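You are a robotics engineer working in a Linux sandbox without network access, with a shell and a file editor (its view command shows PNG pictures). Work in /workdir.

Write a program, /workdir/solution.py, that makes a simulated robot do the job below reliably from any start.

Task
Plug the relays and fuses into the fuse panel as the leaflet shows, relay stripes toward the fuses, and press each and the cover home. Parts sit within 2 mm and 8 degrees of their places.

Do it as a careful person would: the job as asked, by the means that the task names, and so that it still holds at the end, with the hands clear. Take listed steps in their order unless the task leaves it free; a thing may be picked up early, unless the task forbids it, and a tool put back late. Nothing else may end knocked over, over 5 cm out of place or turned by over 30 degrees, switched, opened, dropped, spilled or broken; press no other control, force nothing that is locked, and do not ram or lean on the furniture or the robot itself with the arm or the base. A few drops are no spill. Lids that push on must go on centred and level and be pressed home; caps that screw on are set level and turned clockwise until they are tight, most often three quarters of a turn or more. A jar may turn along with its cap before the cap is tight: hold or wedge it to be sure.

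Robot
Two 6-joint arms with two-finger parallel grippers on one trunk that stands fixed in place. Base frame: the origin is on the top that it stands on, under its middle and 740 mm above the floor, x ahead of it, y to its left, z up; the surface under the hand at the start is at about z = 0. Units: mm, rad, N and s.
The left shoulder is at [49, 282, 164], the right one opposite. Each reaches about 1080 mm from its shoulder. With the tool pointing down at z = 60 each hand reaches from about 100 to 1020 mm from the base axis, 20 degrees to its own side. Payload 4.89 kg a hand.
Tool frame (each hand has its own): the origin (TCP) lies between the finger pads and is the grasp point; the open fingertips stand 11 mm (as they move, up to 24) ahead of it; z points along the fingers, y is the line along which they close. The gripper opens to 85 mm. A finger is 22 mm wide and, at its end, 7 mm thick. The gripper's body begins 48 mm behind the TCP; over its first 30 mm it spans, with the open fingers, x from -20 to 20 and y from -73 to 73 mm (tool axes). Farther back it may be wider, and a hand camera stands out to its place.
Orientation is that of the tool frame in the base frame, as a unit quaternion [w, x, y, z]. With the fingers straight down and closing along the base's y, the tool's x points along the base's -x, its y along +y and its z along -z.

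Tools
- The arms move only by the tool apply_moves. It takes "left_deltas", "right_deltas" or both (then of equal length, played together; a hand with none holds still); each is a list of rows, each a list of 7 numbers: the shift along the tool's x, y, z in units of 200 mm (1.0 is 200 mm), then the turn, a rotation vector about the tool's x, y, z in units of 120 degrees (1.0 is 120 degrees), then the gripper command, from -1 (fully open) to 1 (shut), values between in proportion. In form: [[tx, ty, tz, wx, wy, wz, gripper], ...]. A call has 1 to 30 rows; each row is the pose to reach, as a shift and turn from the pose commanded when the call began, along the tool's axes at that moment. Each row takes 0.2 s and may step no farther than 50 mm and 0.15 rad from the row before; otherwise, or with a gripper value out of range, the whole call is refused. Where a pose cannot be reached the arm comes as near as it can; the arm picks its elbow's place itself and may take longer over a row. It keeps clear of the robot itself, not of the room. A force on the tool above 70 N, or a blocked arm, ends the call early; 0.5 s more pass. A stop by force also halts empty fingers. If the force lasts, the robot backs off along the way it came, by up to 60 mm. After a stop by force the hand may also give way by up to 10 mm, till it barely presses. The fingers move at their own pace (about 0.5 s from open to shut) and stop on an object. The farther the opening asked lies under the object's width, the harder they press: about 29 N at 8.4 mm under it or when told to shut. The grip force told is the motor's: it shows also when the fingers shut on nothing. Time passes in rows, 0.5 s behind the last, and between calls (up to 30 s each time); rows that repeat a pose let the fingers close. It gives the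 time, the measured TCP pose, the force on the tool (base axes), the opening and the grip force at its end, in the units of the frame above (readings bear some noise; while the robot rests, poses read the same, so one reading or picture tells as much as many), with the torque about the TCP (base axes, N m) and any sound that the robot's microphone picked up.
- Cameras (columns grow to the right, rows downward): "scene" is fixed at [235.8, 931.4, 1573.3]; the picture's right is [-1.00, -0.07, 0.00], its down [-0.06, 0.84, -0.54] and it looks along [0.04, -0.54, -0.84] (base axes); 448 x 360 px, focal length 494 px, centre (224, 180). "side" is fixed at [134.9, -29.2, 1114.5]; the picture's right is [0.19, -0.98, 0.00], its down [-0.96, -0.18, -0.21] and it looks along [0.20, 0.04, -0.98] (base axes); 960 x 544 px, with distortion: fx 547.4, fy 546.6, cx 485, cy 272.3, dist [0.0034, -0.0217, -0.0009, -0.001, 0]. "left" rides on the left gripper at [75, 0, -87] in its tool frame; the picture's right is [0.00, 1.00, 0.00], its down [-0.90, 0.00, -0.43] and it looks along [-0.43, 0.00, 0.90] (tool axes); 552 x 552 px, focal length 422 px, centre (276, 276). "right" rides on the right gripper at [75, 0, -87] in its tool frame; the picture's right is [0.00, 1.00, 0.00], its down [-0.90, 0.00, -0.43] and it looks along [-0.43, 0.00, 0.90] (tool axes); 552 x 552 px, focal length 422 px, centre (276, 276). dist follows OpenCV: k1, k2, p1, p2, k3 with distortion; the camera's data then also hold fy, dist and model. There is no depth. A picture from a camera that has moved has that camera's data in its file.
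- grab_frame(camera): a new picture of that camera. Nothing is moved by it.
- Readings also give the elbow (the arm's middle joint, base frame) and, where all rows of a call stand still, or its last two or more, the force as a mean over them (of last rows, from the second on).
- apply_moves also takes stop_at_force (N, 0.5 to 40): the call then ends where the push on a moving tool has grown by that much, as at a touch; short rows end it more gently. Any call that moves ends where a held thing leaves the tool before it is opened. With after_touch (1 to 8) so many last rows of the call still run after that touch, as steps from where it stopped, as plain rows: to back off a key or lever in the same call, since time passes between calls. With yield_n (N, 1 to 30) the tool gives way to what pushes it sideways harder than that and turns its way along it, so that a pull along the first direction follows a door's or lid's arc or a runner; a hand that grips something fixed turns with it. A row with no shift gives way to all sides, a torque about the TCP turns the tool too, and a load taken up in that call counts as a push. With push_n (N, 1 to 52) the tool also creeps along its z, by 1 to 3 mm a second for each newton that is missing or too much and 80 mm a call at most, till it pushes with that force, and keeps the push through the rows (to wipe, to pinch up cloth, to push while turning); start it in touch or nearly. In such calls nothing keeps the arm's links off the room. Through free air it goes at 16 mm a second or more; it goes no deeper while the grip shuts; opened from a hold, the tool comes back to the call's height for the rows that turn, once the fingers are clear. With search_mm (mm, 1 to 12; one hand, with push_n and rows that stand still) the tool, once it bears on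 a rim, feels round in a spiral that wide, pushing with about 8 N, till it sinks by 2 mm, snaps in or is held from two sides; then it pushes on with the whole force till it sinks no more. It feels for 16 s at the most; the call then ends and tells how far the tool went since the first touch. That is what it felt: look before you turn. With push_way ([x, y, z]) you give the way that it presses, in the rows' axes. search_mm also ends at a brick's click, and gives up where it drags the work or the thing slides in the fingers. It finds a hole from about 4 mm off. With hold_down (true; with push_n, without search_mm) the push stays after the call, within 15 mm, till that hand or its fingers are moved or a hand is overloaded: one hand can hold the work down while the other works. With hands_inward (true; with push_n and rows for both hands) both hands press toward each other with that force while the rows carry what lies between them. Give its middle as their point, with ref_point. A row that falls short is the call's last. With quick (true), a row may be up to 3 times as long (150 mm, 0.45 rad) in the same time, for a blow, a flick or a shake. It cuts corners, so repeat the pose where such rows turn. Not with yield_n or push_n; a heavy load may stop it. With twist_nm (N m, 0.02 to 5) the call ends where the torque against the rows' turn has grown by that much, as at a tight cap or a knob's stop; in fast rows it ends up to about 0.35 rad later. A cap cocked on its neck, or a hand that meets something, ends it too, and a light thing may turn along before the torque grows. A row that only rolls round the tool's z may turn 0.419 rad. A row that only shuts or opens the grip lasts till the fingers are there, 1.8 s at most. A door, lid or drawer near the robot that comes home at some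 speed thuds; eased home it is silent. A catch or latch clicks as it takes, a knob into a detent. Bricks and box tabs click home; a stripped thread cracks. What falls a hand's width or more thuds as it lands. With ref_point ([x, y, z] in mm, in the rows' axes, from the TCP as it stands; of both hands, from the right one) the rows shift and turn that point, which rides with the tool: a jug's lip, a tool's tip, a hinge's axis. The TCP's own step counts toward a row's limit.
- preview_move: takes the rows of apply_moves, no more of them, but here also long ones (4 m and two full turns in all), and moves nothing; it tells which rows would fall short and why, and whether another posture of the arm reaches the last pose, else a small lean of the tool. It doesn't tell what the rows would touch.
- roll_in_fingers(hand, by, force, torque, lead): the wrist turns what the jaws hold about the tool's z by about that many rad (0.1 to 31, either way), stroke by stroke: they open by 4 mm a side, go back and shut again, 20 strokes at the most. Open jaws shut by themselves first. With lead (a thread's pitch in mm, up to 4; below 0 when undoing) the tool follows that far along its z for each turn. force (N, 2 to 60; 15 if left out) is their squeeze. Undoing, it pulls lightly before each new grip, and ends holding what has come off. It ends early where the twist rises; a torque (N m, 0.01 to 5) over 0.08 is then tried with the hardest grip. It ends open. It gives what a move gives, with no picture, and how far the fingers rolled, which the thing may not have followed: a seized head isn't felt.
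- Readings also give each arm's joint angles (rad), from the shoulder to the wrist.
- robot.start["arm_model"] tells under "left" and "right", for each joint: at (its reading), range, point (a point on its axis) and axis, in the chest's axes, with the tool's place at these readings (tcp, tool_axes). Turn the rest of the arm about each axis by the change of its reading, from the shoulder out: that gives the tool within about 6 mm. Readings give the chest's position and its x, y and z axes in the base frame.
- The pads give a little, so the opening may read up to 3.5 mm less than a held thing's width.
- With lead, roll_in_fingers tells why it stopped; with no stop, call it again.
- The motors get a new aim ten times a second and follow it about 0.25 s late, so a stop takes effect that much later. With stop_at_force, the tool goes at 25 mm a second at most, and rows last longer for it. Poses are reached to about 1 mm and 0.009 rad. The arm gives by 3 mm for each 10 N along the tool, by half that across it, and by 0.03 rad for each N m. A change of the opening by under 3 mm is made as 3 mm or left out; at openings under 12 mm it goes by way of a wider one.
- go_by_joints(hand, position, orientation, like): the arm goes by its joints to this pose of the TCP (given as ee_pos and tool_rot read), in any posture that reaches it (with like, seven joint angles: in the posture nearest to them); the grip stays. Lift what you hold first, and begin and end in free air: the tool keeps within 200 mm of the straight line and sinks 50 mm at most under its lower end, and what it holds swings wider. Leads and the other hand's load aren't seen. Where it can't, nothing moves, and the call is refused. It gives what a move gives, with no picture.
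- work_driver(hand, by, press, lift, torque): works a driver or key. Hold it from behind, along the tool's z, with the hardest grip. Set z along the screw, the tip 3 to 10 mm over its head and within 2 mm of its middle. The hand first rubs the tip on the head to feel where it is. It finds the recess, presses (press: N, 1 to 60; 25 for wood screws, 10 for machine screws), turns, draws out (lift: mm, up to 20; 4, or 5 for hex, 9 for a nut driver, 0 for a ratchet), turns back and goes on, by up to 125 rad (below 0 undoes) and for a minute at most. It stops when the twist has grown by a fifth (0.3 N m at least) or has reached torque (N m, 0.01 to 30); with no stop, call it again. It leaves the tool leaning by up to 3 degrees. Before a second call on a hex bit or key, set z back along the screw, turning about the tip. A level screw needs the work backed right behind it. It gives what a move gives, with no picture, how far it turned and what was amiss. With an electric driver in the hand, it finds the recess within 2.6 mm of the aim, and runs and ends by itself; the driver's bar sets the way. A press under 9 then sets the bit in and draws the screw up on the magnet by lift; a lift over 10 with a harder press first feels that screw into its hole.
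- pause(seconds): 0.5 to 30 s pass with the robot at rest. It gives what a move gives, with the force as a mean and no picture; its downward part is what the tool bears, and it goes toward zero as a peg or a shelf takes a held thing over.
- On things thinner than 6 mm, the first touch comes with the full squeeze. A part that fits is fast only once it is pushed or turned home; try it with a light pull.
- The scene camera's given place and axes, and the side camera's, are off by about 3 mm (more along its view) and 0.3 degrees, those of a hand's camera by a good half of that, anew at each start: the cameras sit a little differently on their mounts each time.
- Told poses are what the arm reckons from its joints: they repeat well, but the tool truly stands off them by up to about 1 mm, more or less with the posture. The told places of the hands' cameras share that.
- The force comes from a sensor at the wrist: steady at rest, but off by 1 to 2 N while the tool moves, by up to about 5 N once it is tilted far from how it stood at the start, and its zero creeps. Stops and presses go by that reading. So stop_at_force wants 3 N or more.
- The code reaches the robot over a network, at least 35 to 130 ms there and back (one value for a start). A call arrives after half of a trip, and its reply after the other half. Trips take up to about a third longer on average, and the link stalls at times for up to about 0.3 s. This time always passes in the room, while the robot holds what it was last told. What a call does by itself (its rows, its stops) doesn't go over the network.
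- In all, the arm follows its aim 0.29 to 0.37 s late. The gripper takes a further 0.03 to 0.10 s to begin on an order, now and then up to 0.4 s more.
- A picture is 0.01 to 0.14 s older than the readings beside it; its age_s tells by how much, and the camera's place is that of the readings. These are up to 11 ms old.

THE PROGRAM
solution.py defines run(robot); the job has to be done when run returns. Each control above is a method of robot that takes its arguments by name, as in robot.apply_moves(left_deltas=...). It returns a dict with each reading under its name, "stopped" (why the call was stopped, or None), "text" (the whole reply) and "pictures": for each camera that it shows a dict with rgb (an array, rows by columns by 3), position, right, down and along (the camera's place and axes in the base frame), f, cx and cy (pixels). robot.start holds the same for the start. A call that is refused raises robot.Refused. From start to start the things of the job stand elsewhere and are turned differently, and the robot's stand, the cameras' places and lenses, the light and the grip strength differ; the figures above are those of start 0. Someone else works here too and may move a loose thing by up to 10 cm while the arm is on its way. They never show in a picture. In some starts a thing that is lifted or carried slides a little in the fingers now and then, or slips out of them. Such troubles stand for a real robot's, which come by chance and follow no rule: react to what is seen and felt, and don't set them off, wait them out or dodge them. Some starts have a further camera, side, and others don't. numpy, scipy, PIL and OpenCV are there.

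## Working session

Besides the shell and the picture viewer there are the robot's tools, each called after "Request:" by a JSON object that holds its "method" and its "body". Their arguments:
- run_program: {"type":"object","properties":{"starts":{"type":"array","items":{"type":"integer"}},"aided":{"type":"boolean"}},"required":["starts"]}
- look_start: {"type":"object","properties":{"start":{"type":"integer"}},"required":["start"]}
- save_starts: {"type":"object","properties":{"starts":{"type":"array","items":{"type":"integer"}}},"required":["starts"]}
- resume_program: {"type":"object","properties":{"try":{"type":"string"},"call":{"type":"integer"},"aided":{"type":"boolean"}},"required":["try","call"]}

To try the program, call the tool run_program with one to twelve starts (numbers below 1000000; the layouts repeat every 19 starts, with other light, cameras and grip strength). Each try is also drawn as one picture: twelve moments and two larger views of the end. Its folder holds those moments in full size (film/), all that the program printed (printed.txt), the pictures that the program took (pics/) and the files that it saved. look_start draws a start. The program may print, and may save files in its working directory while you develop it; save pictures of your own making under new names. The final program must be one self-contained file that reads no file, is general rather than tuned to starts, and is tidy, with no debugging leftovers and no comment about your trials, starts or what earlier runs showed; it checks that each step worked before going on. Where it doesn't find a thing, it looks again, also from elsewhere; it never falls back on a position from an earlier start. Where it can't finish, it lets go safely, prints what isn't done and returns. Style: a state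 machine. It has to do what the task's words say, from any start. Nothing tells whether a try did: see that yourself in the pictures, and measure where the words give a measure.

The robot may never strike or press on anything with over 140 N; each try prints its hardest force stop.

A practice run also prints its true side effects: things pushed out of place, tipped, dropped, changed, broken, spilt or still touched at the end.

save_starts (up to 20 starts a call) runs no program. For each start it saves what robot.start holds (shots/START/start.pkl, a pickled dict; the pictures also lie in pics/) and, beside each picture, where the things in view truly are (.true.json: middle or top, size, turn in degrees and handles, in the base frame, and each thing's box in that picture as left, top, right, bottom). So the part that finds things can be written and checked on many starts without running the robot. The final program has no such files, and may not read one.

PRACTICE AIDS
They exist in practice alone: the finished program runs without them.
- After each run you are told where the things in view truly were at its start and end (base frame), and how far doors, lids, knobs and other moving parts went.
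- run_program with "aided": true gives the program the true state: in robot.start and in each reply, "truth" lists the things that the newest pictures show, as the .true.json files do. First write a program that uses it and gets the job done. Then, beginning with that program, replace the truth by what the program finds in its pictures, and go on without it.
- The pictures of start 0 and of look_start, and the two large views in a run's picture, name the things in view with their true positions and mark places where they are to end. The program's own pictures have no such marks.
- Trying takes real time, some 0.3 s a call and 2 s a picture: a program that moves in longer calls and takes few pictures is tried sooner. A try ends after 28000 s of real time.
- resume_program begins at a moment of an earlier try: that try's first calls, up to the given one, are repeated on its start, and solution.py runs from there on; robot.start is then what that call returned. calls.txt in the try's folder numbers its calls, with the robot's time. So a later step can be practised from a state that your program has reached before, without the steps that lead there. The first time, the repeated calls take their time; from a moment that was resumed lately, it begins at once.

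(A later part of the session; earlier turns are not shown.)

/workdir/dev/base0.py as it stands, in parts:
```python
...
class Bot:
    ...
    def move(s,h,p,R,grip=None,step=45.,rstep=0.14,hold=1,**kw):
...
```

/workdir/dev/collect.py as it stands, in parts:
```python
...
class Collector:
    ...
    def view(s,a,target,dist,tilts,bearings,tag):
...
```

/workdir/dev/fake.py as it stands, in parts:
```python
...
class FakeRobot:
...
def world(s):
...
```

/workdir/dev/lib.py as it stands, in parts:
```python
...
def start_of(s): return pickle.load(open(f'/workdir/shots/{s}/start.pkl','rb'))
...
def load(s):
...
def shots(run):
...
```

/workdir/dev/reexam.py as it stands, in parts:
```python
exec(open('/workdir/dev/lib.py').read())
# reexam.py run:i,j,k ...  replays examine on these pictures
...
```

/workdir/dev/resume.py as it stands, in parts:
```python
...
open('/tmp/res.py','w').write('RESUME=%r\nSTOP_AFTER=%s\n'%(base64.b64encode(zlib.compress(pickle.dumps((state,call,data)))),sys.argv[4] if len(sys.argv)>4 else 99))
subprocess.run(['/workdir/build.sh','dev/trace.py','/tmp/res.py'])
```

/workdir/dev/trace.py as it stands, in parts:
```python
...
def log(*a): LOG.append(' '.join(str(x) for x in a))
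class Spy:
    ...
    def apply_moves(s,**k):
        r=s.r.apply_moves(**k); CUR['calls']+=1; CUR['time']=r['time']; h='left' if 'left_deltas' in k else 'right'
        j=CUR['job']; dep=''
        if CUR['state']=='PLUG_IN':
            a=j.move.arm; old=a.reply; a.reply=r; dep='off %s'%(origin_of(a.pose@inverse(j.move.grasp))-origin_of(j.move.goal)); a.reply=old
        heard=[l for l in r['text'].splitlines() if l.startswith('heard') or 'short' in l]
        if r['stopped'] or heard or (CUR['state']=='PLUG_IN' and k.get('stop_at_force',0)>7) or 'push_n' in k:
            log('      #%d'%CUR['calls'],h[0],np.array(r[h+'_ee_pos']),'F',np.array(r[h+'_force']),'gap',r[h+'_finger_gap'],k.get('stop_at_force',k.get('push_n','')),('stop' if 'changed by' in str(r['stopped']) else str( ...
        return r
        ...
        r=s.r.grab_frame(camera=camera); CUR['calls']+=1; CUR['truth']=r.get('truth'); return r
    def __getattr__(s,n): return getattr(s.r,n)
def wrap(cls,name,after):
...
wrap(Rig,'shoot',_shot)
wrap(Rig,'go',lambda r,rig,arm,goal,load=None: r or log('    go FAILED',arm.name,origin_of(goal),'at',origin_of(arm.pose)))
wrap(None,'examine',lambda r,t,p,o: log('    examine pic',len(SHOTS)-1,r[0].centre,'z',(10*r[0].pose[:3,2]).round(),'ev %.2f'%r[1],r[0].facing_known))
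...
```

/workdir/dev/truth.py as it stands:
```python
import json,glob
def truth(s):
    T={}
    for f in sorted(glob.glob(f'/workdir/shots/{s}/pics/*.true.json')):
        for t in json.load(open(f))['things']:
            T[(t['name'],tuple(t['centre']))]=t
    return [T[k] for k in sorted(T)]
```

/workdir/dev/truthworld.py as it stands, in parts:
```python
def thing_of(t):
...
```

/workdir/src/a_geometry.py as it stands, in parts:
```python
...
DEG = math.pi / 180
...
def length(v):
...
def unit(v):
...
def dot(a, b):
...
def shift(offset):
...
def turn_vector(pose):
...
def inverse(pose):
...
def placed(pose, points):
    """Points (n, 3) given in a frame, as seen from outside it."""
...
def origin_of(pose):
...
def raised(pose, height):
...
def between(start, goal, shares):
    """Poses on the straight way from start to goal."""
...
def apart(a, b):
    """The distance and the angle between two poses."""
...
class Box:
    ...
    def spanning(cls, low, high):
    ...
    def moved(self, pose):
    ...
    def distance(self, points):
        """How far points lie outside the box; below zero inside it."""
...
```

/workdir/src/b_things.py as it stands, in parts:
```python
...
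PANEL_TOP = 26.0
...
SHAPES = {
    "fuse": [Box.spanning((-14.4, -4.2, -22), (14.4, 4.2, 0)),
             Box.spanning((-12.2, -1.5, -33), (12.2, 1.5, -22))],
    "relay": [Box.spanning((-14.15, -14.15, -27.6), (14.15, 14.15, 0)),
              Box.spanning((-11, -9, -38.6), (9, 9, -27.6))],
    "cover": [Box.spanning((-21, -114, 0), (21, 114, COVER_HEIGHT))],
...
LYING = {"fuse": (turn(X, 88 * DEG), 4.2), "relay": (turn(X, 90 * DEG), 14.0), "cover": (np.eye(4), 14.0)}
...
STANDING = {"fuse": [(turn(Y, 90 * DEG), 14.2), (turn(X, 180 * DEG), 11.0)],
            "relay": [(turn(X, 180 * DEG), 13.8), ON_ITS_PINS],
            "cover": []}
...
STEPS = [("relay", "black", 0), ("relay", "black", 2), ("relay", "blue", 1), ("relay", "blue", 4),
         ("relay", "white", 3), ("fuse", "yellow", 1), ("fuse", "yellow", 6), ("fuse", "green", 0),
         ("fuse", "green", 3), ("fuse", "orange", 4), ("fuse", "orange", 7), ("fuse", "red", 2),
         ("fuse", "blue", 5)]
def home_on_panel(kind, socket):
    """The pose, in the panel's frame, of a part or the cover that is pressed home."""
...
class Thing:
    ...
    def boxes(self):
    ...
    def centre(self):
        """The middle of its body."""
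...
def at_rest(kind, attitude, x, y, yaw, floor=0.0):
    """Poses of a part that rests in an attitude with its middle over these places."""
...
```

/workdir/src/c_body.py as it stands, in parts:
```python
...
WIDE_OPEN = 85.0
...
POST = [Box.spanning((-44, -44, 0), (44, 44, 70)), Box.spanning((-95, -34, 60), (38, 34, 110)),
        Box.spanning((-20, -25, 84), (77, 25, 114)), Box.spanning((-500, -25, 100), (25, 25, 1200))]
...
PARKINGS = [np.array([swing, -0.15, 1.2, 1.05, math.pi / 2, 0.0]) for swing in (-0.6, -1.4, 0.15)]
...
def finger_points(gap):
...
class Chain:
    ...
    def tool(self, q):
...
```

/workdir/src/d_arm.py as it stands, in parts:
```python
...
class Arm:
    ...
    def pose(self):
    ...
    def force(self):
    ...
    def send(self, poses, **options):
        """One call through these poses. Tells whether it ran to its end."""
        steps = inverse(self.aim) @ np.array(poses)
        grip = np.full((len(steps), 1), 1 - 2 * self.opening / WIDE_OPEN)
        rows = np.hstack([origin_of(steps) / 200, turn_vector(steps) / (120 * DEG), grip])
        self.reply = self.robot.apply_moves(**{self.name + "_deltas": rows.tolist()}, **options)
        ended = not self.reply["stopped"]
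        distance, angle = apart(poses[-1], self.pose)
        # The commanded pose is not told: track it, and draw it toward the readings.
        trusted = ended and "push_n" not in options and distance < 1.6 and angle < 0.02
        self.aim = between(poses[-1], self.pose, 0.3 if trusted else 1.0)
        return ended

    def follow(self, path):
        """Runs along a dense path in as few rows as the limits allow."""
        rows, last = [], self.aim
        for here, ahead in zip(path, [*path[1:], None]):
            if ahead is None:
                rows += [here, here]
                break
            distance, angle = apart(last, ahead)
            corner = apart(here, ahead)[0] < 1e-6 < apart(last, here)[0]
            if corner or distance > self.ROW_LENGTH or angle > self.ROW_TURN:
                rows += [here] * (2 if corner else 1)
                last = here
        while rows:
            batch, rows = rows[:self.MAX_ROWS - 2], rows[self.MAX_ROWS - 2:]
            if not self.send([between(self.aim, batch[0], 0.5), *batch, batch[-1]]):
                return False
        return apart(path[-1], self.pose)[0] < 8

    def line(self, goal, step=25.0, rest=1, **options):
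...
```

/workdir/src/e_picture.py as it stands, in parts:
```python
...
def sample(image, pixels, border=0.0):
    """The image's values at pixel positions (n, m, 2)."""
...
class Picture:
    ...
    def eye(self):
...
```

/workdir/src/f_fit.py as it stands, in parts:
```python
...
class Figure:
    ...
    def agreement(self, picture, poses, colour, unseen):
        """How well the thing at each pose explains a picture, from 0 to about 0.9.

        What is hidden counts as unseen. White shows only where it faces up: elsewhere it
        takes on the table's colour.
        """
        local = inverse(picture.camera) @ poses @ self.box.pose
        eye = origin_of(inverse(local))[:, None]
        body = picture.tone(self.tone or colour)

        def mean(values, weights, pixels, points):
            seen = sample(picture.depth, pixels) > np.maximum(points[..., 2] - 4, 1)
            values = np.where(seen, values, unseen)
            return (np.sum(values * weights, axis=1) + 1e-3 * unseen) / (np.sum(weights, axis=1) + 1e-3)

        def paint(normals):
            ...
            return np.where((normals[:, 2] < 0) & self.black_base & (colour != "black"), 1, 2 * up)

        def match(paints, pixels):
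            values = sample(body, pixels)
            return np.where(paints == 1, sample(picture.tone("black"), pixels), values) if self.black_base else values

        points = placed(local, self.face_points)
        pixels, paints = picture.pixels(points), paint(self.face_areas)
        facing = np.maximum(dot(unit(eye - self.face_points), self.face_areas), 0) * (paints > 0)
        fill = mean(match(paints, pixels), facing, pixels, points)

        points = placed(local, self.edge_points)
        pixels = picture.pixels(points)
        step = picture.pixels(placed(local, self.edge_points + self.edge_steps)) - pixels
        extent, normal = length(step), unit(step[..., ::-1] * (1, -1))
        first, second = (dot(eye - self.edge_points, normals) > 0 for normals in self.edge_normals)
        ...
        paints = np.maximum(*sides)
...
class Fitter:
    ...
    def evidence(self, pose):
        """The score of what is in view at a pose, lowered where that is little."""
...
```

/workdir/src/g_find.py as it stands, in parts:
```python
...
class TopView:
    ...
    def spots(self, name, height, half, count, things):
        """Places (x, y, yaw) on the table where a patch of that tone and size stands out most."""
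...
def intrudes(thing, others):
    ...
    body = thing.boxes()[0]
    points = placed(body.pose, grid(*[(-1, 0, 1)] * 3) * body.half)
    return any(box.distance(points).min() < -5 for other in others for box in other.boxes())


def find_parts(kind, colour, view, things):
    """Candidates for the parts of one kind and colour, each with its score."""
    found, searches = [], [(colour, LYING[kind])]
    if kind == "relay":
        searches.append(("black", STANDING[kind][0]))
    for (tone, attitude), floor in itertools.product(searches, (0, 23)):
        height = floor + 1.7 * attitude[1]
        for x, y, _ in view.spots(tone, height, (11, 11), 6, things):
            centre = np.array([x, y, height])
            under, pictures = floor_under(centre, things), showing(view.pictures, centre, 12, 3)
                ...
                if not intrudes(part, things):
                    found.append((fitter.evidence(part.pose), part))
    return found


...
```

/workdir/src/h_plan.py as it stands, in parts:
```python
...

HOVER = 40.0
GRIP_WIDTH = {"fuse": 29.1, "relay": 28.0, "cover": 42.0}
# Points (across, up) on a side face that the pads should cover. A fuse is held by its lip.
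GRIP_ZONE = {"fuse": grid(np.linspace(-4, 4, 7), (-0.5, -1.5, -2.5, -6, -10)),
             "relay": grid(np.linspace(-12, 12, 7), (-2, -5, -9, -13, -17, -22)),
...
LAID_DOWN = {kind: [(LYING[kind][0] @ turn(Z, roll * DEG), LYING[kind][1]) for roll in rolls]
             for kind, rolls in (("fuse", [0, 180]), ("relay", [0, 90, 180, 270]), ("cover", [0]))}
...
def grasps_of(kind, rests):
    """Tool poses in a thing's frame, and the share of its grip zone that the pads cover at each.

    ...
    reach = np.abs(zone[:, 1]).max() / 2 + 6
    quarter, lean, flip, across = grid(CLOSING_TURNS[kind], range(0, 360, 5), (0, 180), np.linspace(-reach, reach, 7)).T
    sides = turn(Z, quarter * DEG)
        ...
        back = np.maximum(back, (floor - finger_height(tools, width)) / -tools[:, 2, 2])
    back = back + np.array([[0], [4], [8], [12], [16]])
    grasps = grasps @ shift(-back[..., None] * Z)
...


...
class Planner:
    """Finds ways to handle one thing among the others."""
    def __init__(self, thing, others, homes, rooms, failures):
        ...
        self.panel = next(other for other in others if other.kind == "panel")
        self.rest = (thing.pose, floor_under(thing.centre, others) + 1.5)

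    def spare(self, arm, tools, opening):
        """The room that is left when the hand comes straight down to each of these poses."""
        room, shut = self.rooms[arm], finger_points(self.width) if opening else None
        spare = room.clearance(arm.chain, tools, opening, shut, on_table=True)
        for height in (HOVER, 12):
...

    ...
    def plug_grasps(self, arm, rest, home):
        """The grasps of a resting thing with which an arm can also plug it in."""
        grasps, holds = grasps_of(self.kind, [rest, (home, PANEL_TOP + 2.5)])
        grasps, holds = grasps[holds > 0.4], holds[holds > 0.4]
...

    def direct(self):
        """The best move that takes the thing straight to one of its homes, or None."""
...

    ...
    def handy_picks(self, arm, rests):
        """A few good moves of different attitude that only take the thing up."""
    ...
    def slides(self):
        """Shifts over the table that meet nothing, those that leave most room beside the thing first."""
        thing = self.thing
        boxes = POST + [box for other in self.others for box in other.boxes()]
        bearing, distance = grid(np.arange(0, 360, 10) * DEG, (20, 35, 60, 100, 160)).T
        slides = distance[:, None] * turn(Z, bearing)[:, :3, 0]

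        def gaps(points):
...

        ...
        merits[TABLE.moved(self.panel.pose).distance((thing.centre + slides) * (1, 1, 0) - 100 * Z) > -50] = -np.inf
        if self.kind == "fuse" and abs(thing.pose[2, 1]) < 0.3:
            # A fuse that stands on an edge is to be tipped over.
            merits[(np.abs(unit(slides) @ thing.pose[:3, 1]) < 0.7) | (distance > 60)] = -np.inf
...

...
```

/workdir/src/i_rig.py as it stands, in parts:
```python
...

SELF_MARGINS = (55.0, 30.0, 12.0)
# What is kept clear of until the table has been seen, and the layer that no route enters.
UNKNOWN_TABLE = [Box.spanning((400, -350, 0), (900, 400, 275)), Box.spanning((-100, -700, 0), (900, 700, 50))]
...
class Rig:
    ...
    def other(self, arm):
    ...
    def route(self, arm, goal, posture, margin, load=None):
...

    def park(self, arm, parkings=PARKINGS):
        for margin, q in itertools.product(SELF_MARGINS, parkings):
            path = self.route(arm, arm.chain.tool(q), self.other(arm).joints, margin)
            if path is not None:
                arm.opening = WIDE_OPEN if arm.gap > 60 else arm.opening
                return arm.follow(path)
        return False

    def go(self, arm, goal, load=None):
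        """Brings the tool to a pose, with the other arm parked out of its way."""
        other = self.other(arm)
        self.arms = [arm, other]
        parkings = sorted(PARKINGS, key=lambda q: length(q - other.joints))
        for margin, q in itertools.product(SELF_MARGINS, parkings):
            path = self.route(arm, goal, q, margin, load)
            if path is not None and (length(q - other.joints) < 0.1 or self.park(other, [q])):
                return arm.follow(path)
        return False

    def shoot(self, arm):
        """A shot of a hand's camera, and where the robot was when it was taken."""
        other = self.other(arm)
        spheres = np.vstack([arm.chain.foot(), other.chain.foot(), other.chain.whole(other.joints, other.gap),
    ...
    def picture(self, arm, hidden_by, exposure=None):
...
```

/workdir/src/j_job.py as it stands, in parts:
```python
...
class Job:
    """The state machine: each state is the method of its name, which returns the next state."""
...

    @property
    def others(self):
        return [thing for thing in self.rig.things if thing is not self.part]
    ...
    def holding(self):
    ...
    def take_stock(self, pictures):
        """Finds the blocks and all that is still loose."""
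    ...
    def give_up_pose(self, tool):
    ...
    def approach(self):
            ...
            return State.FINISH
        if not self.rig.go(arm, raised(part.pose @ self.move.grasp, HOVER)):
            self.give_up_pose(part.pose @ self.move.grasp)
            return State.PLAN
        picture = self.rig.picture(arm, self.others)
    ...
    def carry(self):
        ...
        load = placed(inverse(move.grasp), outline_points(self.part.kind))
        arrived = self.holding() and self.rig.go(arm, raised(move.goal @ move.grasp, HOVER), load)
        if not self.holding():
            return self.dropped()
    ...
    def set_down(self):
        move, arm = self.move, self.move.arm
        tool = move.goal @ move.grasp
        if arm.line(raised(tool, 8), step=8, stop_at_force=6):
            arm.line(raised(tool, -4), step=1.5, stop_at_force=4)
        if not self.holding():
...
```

```bash
cd /workdir; cat > dev/resurvey.py <<'E'
exec(open('/workdir/dev/fake.py').read())
def surveys(run):
    """yields (job, pictures, truth) for each scan of a run"""
    S,pic=shots(run); SN=pickle.load(open(f'/workdir/runs/{run}/snaps.pkl','rb')); groups=[]
    for i,s in enumerate(S):
        if s['state'] in('FIND_PANEL','SURVEY'):
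            if groups and groups[-1][-1]==i-1 and len(groups[-1])<14: groups[-1].append(i)
            else: groups.append([i])
    for g in groups:
        later=next(s for s in S[g[0]:] if s['things']); T={}
        for i in g:
            for t in S[i]['truth'] or []: T[t['name'],tuple(t['centre'])]=t
        T=[thing_of(t) for t in T.values() if t['name'].split()[-1] in('fuse','relay','cover') and abs(t['centre'][1])<650]
        things=[Thing(*t) for t in later['things']]; panel=[t for t in things if t.kind=='panel'][0]
        def seated(t): return t.kind!='cover' and any(length(origin_of(panel.pose@home_on_panel(k,n))-origin_of(t.pose))<4 for k,c,n in STEPS if k==t.kind)
        job=Job(FakeRobot(start_of(int(run.split('start')[1])%19)))
        job.fixed=[panel]+[t for t in things if t.kind=='leaflet']+[t for t in T if seated(t)]
        loose=[t for t in T if not seated(t)]; job.steps=[(t.kind,t.colour,0) for t in loose]
        yield g,job,[pic(i,False) for i in g],loose
if __name__=='__main__':
  for run in sys.argv[1:]:
    for g,job,P,loose in surveys(run):
        t0=time.time(); C=[]; _c=choose
        def choose(c,n,l): C[:]=c; return _c(c,n,l)
        job.take_stock(P); choose=_c
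        got=[t for t in job.rig.things if t not in job.fixed and 'block' not in t.kind]; sc={id(t):s for s,t in C}
        near=lambda t,L:any(u.name==t.name and length(u.centre-t.centre)<12 for u in L)
        print(run,g[0],'%.0fs'%(time.time()-t0),'blocks',sum('block' in t.kind for t in job.rig.things),'MISS',[(t.name,*t.centre[:2].astype(int).tolist(),round(max([float(s) for s,u in C if u.name==t.name and length(u.centre-t.centre)<12],default=0),2)) for t in loose if not near(t,got)],
              'FALSE',[(t.name,*t.centre.astype(int).tolist(),round(float(sc[id(t)]),2)) for t in got if not near(t,loose)],'least true %.2f'%min(sc[id(t)] for t in got if near(t,loose)),flush=True)
E
(OMP_NUM_THREADS=1 python3 dev/resurvey.py 016_start3 016_start8 015_start8 > /tmp/p1.txt 2>&1 &) ; OMP_NUM_THREADS=1 python3 dev/resurvey.py 016_start4 016_start5; sleep 5; cat /tmp/p1.txt
```

```text
016_start4 0 14s blocks 2 MISS [('black relay', 357, 244, 0.73), ('white relay', 210, 104, 0.59)] FALSE [('white relay', 357, 246, 13, 0.73), ('black relay', 2, -37, 13, 0.4)] least true 0.59
016_start4 32 11s blocks 2 MISS [] FALSE [] least true 0.64
016_start5 0 13s blocks 2 MISS [('black relay', 306, 192, 0.55), ('white relay', 99, 168, 0.61)] FALSE [('white relay', 307, 190, 13, 0.66), ('black relay', 220, -245, 14, 0.39)] least true 0.56
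016_start5 37 13s blocks 2 MISS [('black relay', 306, 192, 0.69), ('white relay', 99, 168, 0.68)] FALSE [('white relay', 306, 192, 13, 0.71), ('black relay', 190, -215, 40, 0.46)] least true 0.67
016_start5 55 11s blocks 2 MISS [('black relay', 306, 192, 0.64), ('white relay', 99, 168, 0.64)] FALSE [('white relay', 306, 192, 13, 0.73)] least true 0.65
016_start5 69 12s blocks 2 MISS [('black relay', 306, 192, 0.59), ('white relay', 99, 168, 0.69)] FALSE [('white relay', 306, 192, 13, 0.7)] least true 0.62
016_start5 89 12s blocks 2 MISS [] FALSE [] least true 0.60
016_start3 0 13s blocks 2 MISS [('black relay', 197, 179, 0.6), ('white relay', 373, 317, 0.61), ('blue relay', 352, 35, 0.45)] FALSE [('white relay', 196, 181, 13, 0.61), ('black relay', 354, 30, 14, 0.46), ('blue relay', 3, -40, 13, 0.32)] least true 0.53
016_start3 32 12s blocks 2 MISS [('white relay', 373, 317, 0.66), ('blue relay', 352, 35, 0.63)] FALSE [('white relay', 351, 33, 13, 0.69)] least true 0.62
016_start3 68 11s blocks 2 MISS [] FALSE [] least true 0.61
016_start3 86 12s blocks 2 MISS [('white relay', 373, 317, 0.65), ('blue relay', 352, 35, 0.62)] FALSE [('white relay', 351, 33, 13, 0.71), ('blue relay', 13, -44, 13, 0.31)] least true 0.63
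016_start3 104 12s blocks 2 MISS [] FALSE [] least true 0.60
016_start8 0 14s blocks 2 MISS [] FALSE [] least true 0.51
Traceback (most recent call last):
  File "/workdir/dev/resurvey.py", line 22, in <module>
    for g,job,P,loose in surveys(run):
                         ~~~~~~~^^^^^
  File "/workdir/dev/resurvey.py", line 4, in surveys
    S,pic=shots(run); SN=pickle.load(open(f'/workdir/runs/{run}/snaps.pkl','rb')); groups=[]
                                     ~~~~^^^^^^^^^^^^^^^^^^^^^^^^^^^^^^^^^^^^^^^
FileNotFoundError: [Errno 2] No such file or directory: '/workdir/runs/015_start8/snaps.pkl'
```

```bash
cd /workdir; cat > dev/ed.py <<'E'
class Ed:
    def __init__(s,p): s.p='/workdir/'+p; s.s=open(s.p).read()
    def rep(s,a,b):
        assert s.s.count(a)==1,(s.s.count(a),a); s.s=s.s.replace(a,b); return s
    def cut(s,a,b,new):
        i=s.s.index(a); j=s.s.index(b,i) if b else len(s.s); s.s=s.s[:i]+new+s.s[j:]; return s
    def __enter__(s): return s
    def __exit__(s,t,*a):
        if t is None: open(s.p,'w').write(s.s)
E
python3 - <<'E'
exec(open('/workdir/dev/ed.py').read())
with Ed('src/f_fit.py') as e:
    e.rep('''        facing = np.maximum(dot(unit(eye - self.face_points), self.face_areas), 0) * (paints > 0)
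        fill = mean(match(paints, pixels), facing, pixels, points)
''','''        facing = np.maximum(dot(unit(eye - self.face_points), self.face_areas), 0)
        fill = mean(match(paints, pixels), facing * (paints > 0), pixels, points)
        if colour == "white":
            fill -= 2 * mean(sample(picture.tone("black"), pixels) * (paints == 0), facing, pixels, points) - 2 * mean(
                0 * facing, facing, pixels, points)
''')
with Ed('src/g_find.py') as e:
    e.rep('''    return any(box.distance(points).min() < -5 for other in others for box in other.boxes())''',
          '''    return any(box.distance(points).min() < -5 for box in POST + [box for other in others for box in other.boxes()])''')
    e.rep('''    found, searches = [], [(colour, LYING[kind])]
    if kind == "relay":
        searches.append(("black", STANDING[kind][0]))
    for (tone, attitude), floor in itertools.product(searches, (0, 23)):
        height = floor + 1.7 * attitude[1]
        for x, y, _ in view.spots(tone, height, (11, 11), 6, things):
''','''    found, searches = [], [(colour, LYING[kind], 1.0)]
    if kind == "relay":
        # One that is upside down shows only its black base, which tells less.
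        searches.append(("black", STANDING[kind][0], 0.8))
    for (tone, attitude, trust), floor in itertools.product(searches, (0, 23)):
        height = floor + 1.7 * attitude[1]
        for x, y, _ in view.spots(tone, height, (11, 11), 9 if tone == "black" else 6, things):
''')
    e.rep("found.append((fitter.evidence(part.pose), part))","found.append((trust * fitter.evidence(part.pose), part))")
with Ed('dev/resurvey.py') as e:
    e.rep("SN=pickle.load(open(f'/workdir/runs/{run}/snaps.pkl','rb')); ","")
E
grep -n "fill" src/f_fit.py; (OMP_NUM_THREADS=1 python3 dev/resurvey.py 016_start3 016_start8 015_start8 015_start0 > /tmp/p1.txt 2>&1 &) ; OMP_NUM_THREADS=1 python3 dev/resurvey.py 016_start4 016_start5 015_start1; sleep 25; cat /tmp/p1.txt
```

```text
59:        fill = mean(match(paints, pixels), facing * (paints > 0), pixels, points)
61:            fill -= 2 * mean(sample(picture.tone("black"), pixels) * (paints == 0), facing, pixels, points) - 2 * mean(
92:        return 0.22 * fill + 0.28 * outline + 0.3 * edges + 0.2 * (np.mean(marks, axis=0) if marks else edges)
016_start4 0 16s blocks 2 MISS [] FALSE [] least true 0.58
016_start4 32 14s blocks 2 MISS [] FALSE [] least true 0.64
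016_start5 0 14s blocks 2 MISS [] FALSE [] least true 0.55
016_start5 37 14s blocks 2 MISS [] FALSE [] least true 0.67
016_start5 55 10s blocks 2 MISS [] FALSE [] least true 0.64
016_start5 69 13s blocks 2 MISS [] FALSE [] least true 0.59
016_start5 89 13s blocks 2 MISS [] FALSE [] least true 0.60
015_start1 0 15s blocks 2 MISS [] FALSE [] least true 0.58
016_start3 0 15s blocks 2 MISS [] FALSE [] least true 0.36
016_start3 32 14s blocks 2 MISS [] FALSE [] least true 0.50
016_start3 68 11s blocks 2 MISS [] FALSE [] least true 0.49
016_start3 86 12s blocks 2 MISS [] FALSE [] least true 0.50
016_start3 104 11s blocks 2 MISS [] FALSE [] least true 0.48
016_start8 0 14s blocks 2 MISS [] FALSE [] least true 0.51
015_start8 0 14s blocks 2 MISS [] FALSE [] least true 0.51
015_start8 28 13s blocks 2 MISS [] FALSE [] least true 0.59
015_start0 0 13s blocks 2 MISS [] FALSE [] least true 0.62
```

```bash
cd /workdir; python3 - <<'E'
exec(open('/workdir/dev/ed.py').read())
with Ed('src/f_fit.py') as e:
    e.rep('''        def mean(values, weights, pixels, points):
            seen = sample(picture.depth, pixels) > np.maximum(points[..., 2] - 4, 1)
            values = np.where(seen, values, unseen)
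            return (np.sum(values * weights, axis=1) + 1e-3 * unseen) / (np.sum(weights, axis=1) + 1e-3)
''','''        def mean(values, weights, pixels, points, hidden=unseen):
            seen = sample(picture.depth, pixels) > np.maximum(points[..., 2] - 4, 1)
            values = np.where(seen, values, hidden)
            return (np.sum(values * weights, axis=1) + 1e-3 * hidden) / (np.sum(weights, axis=1) + 1e-3)
''')
    e.cut('            fill -= 2 * mean(','\n        points = placed(local, self.edge_points)','''            fill -= 2 * mean(sample(picture.tone("black"), pixels) * (paints == 0), facing, pixels, points, 0.0)
''')
    e.rep("takes on the table's colour.","takes on the table's colour, though it never looks black.")
with Ed('src/h_plan.py') as e:
    e.rep('np.linspace(-reach, reach, 7)).T','np.linspace(-reach, reach, 11)).T')
    e.rep('np.array([[0], [4], [8], [12], [16]])','np.array([[0], [2], [4], [8], [12], [16]])')
    e.rep('''    def spare(self, arm, tools, opening):
        """The room that is left when the hand comes straight down to each of these poses."""
        room, shut = self.rooms[arm], finger_points(self.width) if opening else None
''','''    def spare(self, arm, tools, opening, shuts=True):
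        """The room that is left when the hand comes straight down to each of these poses and shuts there."""
        room, shut = self.rooms[arm], finger_points(self.width) if opening and shuts else None
''')
    e.cut('        grasps, holds = grasps_of(self.kind, [rest, (home, PANEL_TOP + 2.5)])','    def direct(','''        home = raised(home, LET_GO_HEIGHT)
        grasps, holds = grasps_of(self.kind, [rest, (home, PANEL_TOP + LET_GO_HEIGHT + 1)])
        grasps, holds = grasps[holds > 0.4], holds[holds > 0.4]
        spare = self.spare(arm, home @ grasps, self.width + 9)
        usable = spare > 1.5
        if self.rooms[arm].self_margin == SELF_MARGINS[-1]:
            # As a last resort the fingers may brush a neighbour's sides.
            usable = self.spare(arm, home @ grasps, self.width + 9, shuts=False) > 1.5
        return grasps[usable], (holds + np.clip(spare, 0, 7) / 15)[usable]

''')
    e.rep('HOVER = 40.0\n','HOVER = 40.0\nLET_GO_HEIGHT = 4.0\nSELF_MARGINS = (55.0, 30.0, 12.0)\n')
    e.rep('''        thing = self.thing
        top = thing.centre''','''        thing = self.thing
        if (self.rooms[self.arms[0]].self_margin > SELF_MARGINS[-1] and not self.on_edge
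                and any(self.handy_picks(arm, [self.rest]) for arm in self.arms)):
            return None
        top = thing.centre''')
    e.rep('''        if self.kind == "fuse" and abs(thing.pose[2, 1]) < 0.3:
''','''        if self.on_edge:
''')
    e.rep('''        self.rest = (thing.pose''','''        self.on_edge = self.kind == "fuse" and abs(thing.pose[2, 1]) < 0.3
        self.rest = (thing.pose''')
with Ed('src/i_rig.py') as e:
    e.rep('SELF_MARGINS = (55.0, 30.0, 12.0)\n','')
    e.cut('    def park(self','    def shoot(','''    def park(self, arm, parkings=PARKINGS):
        for margin, q in itertools.product(SELF_MARGINS, parkings):
            path = self.route(arm, arm.chain.tool(q), self.other(arm).joints, margin)
            if path is not None and (arm.can_follow(path) or margin == SELF_MARGINS[-1]):
                arm.opening = WIDE_OPEN if arm.gap > 60 else arm.opening
                if arm.follow(path):
                    return True
        return False

    def go(self, arm, goal, load=None, then=()):
        """Brings the tool to a pose from which it can go on to these, with the other arm out of its way."""
        other = self.other(arm)
        self.arms = [arm, other]
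        parkings = sorted(PARKINGS, key=lambda q: length(q - other.joints))
        for margin, q in itertools.product(SELF_MARGINS, parkings):
            path = self.route(arm, goal, q, margin, load)
            if (path is not None and (length(q - other.joints) < 0.1 or self.park(other, [q]))
                    and arm.can_follow(path, then)):
                return arm.follow(path)
        return False

''')
with Ed('src/d_arm.py') as e:
    e.cut('    @property\n    def force(','        ended = not','''    def rows(self, poses):
        steps = inverse(self.aim) @ np.array(poses)
        grip = np.full((len(steps), 1), 1 - 2 * self.opening / WIDE_OPEN)
        rows = np.hstack([origin_of(steps) / 200, turn_vector(steps) / (120 * DEG), grip])
        return {self.name + "_deltas": rows.tolist()}

    def can_follow(self, path, then=()):
        """Whether the robot's own check lets the arm run along a path and on through some more poses."""
        picked = np.unique(np.linspace(0, len(path) - 1, 30 - len(then)).astype(int))
        try:
            return "fall short" not in self.robot.preview_move(**self.rows([*path[picked], *then]))["text"]
        except self.robot.Refused:
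            return False

    def send(self, poses, **options):
        """One call through these poses. Tells whether it ran to its end."""
        try:
            self.reply = self.robot.apply_moves(**self.rows(poses), **options)
        except self.robot.Refused:
            return False
''')
    e.rep('''            if not self.send([between(self.aim, batch[0], 0.5), *batch, batch[-1]]):
                return False
        return apart(path[-1], self.pose)[0] < 8
''','''            if (not self.send([between(self.aim, batch[0], 0.5), *batch, batch[-1]])
                    or apart(batch[-1], self.pose)[0] > 8):
                return False
        return True
''')
with Ed('src/j_job.py') as e:
    e.rep('''        if not self.rig.go(arm, raised(part.pose @ self.move.grasp, HOVER)):
            self.give_up_pose(part.pose @ self.move.grasp)
''','''        tool, slid = part.pose @ self.move.grasp, self.move.goal @ self.move.grasp
        then = [tool, raised(tool, HOVER)] if self.move.opening else [tool, slid, raised(slid, HOVER)]
        if not self.rig.go(arm, raised(tool, HOVER), then=then):
            self.give_up_pose(tool)
''')
    e.rep('''        arrived = self.holding() and self.rig.go(arm, raised(move.goal @ move.grasp, HOVER), load)
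''','''        tool = move.goal @ move.grasp
        arrived = self.holding() and self.rig.go(arm, raised(tool, HOVER), load, [tool])
''')
with Ed('dev/trace.py') as e:
    e.rep("lambda r,rig,arm,goal,load=None: r or","lambda r,rig,arm,goal,*a,**k: r or")
    e.rep("    def __getattr__(s,n)","""    def preview_move(s,**k):
        try: r=s.r.preview_move(**k)
        except s.Refused as e: log('    preview refused',e); raise
        if 'fall short' in r['text']: log('    preview',r['text'][:170])
        return r
    def __getattr__(s,n)""")
    e.rep("        r=s.r.apply_moves(**k); CUR['calls']+=1;","        try: r=s.r.apply_moves(**k)\n        except s.Refused as e: log('    REFUSED',e); raise\n        CUR['calls']+=1;")
E
OMP_NUM_THREADS=1 python3 - <<'E'
exec(open('/workdir/dev/fake.py').read())
job=world(3)
while job.steps:
    k,c,n=job.steps[0]; job.part=[t for t in job.rig.things if (t.kind,t.colour)==(k,c) and t not in job.fixed][0]
    home=job.home(job.rig.arms[0]); rooms={arm:job.rig.room(arm,55,job.others) for arm in job.rig.arms}
    P=Planner(job.part,job.others,[home],rooms,[]); out=''
    for att in LAID_DOWN[k][:4]:
      for arm in P.arms:
        g,h=P.plug_grasps(arm,(at_rest(k,att,0,0,0),1.5),home); lean=np.arccos(-(home@g)[:,2,2])/DEG
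        out+=f' | {len(g)} {lean.min(initial=99):.0f}-{lean.max(initial=0):.0f} m{h.max(initial=0):.2f}'
    print(k,c,n,out)
    job.part.pose=home; job.fixed.append(job.part); job.steps=job.steps[1:]
E
```

```text
relay black 0  | 198 30-60 m1.14 | 84 30-50 m1.11 | 198 30-55 m1.13 | 198 30-55 m1.13 | 95 30-50 m1.11 | 193 30-60 m1.14 | 130 30-45 m1.11 | 130 30-45 m1.11
relay black 2  | 152 30-55 m1.12 | 59 30-45 m1.11 | 181 30-55 m1.13 | 181 30-55 m1.13 | 98 30-40 m1.11 | 213 30-60 m1.14 | 130 30-45 m1.11 | 198 30-55 m1.12
relay blue 1  | 160 30-60 m1.11 | 75 30-55 m1.11 | 145 30-55 m0.83 | 145 30-55 m0.83 | 107 30-50 m1.11 | 158 30-60 m1.11 | 98 30-45 m0.83 | 122 30-50 m0.83
relay blue 4  | 131 30-55 m1.12 | 39 30-40 m1.11 | 198 30-55 m1.13 | 117 30-55 m1.13 | 0 99-0 m0.00 | 198 30-60 m1.14 | 98 30-40 m1.11 | 0 99-0 m0.00
relay white 3  | 119 30-55 m1.11 | 39 30-40 m1.11 | 146 30-55 m0.83 | 134 30-55 m0.83 | 6 30-30 m0.71 | 159 30-60 m1.11 | 80 30-45 m0.83 | 80 30-45 m0.83
fuse yellow 1  | 25 30-60 m0.98 | 12 30-50 m0.98 | 14 30-45 m0.96 | 14 30-45 m0.96
fuse yellow 6  | 15 30-55 m0.98 | 5 30-40 m0.96 | 0 99-0 m0.00 | 0 99-0 m0.00
fuse green 0  | 13 30-60 m0.74 | 9 30-45 m0.74 | 0 99-0 m0.00 | 0 99-0 m0.00
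fuse green 3  | 31 30-60 m0.98 | 15 30-60 m0.98 | 6 30-35 m0.95 | 6 30-35 m0.95
fuse orange 4  | 0 99-0 m0.00 | 0 99-0 m0.00 | 2 30-30 m0.72 | 2 30-30 m0.95
fuse orange 7  | 0 99-0 m0.00 | 0 99-0 m0.00 | 0 99-0 m0.00 | 0 99-0 m0.00
fuse red 2  | 0 99-0 m0.00 | 0 99-0 m0.00 | 0 99-0 m0.00 | 0 99-0 m0.00
fuse blue 5  | 0 99-0 m0.00 | 0 99-0 m0.00 | 0 99-0 m0.00 | 0 99-0 m0.00
cover  0  | 34 0-50 m0.94 | 33 0-50 m0.94
```

```bash
cd /workdir; OMP_NUM_THREADS=1 python3 - <<'E'
exec(open('/workdir/dev/lib.py').read())
STEEPEST_LEAN=76*DEG
rest=(at_rest('fuse',LYING['fuse'],0,0,0),1.5)
g,h=grasps_of('fuse',[rest,(raised(np.eye(4),100),0)])
nb=SHAPES['fuse'][0].moved(shift((0,27,-4)))
rail=Box.spanning((-15,12,-26),(15,17,-18))
lean=np.round(np.arccos(-g[:,2,2])/DEG); P=placed(g,finger_points(23))
d=nb.distance(P).min(-1); r=rail.distance(P).min(-1)
for a in np.unique(lean):
    m=(lean==a)&(h>0.3)&(g[:,1,0]>0)
    print(a,[(round(float(x),2),round(float(y),1),round(float(z),1)) for x,y,z in sorted(zip(h[m],d[m],r[m]))[::-1][:5]])
E
```

```text
15.0 [(0.47, 3.1, 8.5), (0.37, 3.3, 10.4)]
20.0 [(0.47, 3.2, 6.7), (0.37, 2.5, 8.6)]
25.0 [(0.48, 2.1, 5.0), (0.37, 2.6, 6.8)]
30.0 [(0.49, 0.9, 3.4), (0.37, 1.5, 5.1), (0.35, 3.0, 6.4)]
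35.0 [(0.49, 1.1, 1.9), (0.4, 1.3, 4.6), (0.37, -0.0, 3.6)]
40.0 [(0.5, 1.1, 0.6), (0.44, 1.6, 3.0), (0.38, 0.2, 2.1)]
45.0 [(0.51, -1.2, -0.3), (0.48, 0.9, 1.5), (0.38, 0.2, 0.7), (0.32, 2.2, 3.7)]
50.0 [(0.53, -2.6, 0.1), (0.51, -1.6, 1.2), (0.39, -2.3, -0.4), (0.38, 0.5, 2.6)]
55.0 [(0.55, -2.0, 0.9), (0.55, -2.1, 0.2), (0.44, -1.9, 2.8), (0.4, -2.9, 0.1), (0.33, -2.8, 1.2)]
60.0 [(0.6, -1.2, 1.2), (0.57, -1.3, -0.6), (0.5, -1.2, 2.4), (0.41, -2.9, 0.0), (0.4, -1.1, 3.8)]
65.0 [(0.63, -1.8, 0.7), (0.59, -1.7, 0.6), (0.57, -1.8, 1.9), (0.49, -1.9, 3.5), (0.43, -2.2, -0.9)]
70.0 [(0.67, -2.7, 1.0), (0.62, -2.7, 2.4), (0.6, -2.6, -0.7), (0.57, -2.8, 3.3), (0.51, -2.9, 4.7)]
75.0 [(0.7, -2.9, -0.4), (0.68, -2.9, 1.2), (0.64, -2.9, 2.9), (0.61, -2.9, -1.9), (0.59, -2.9, 4.5)]
```

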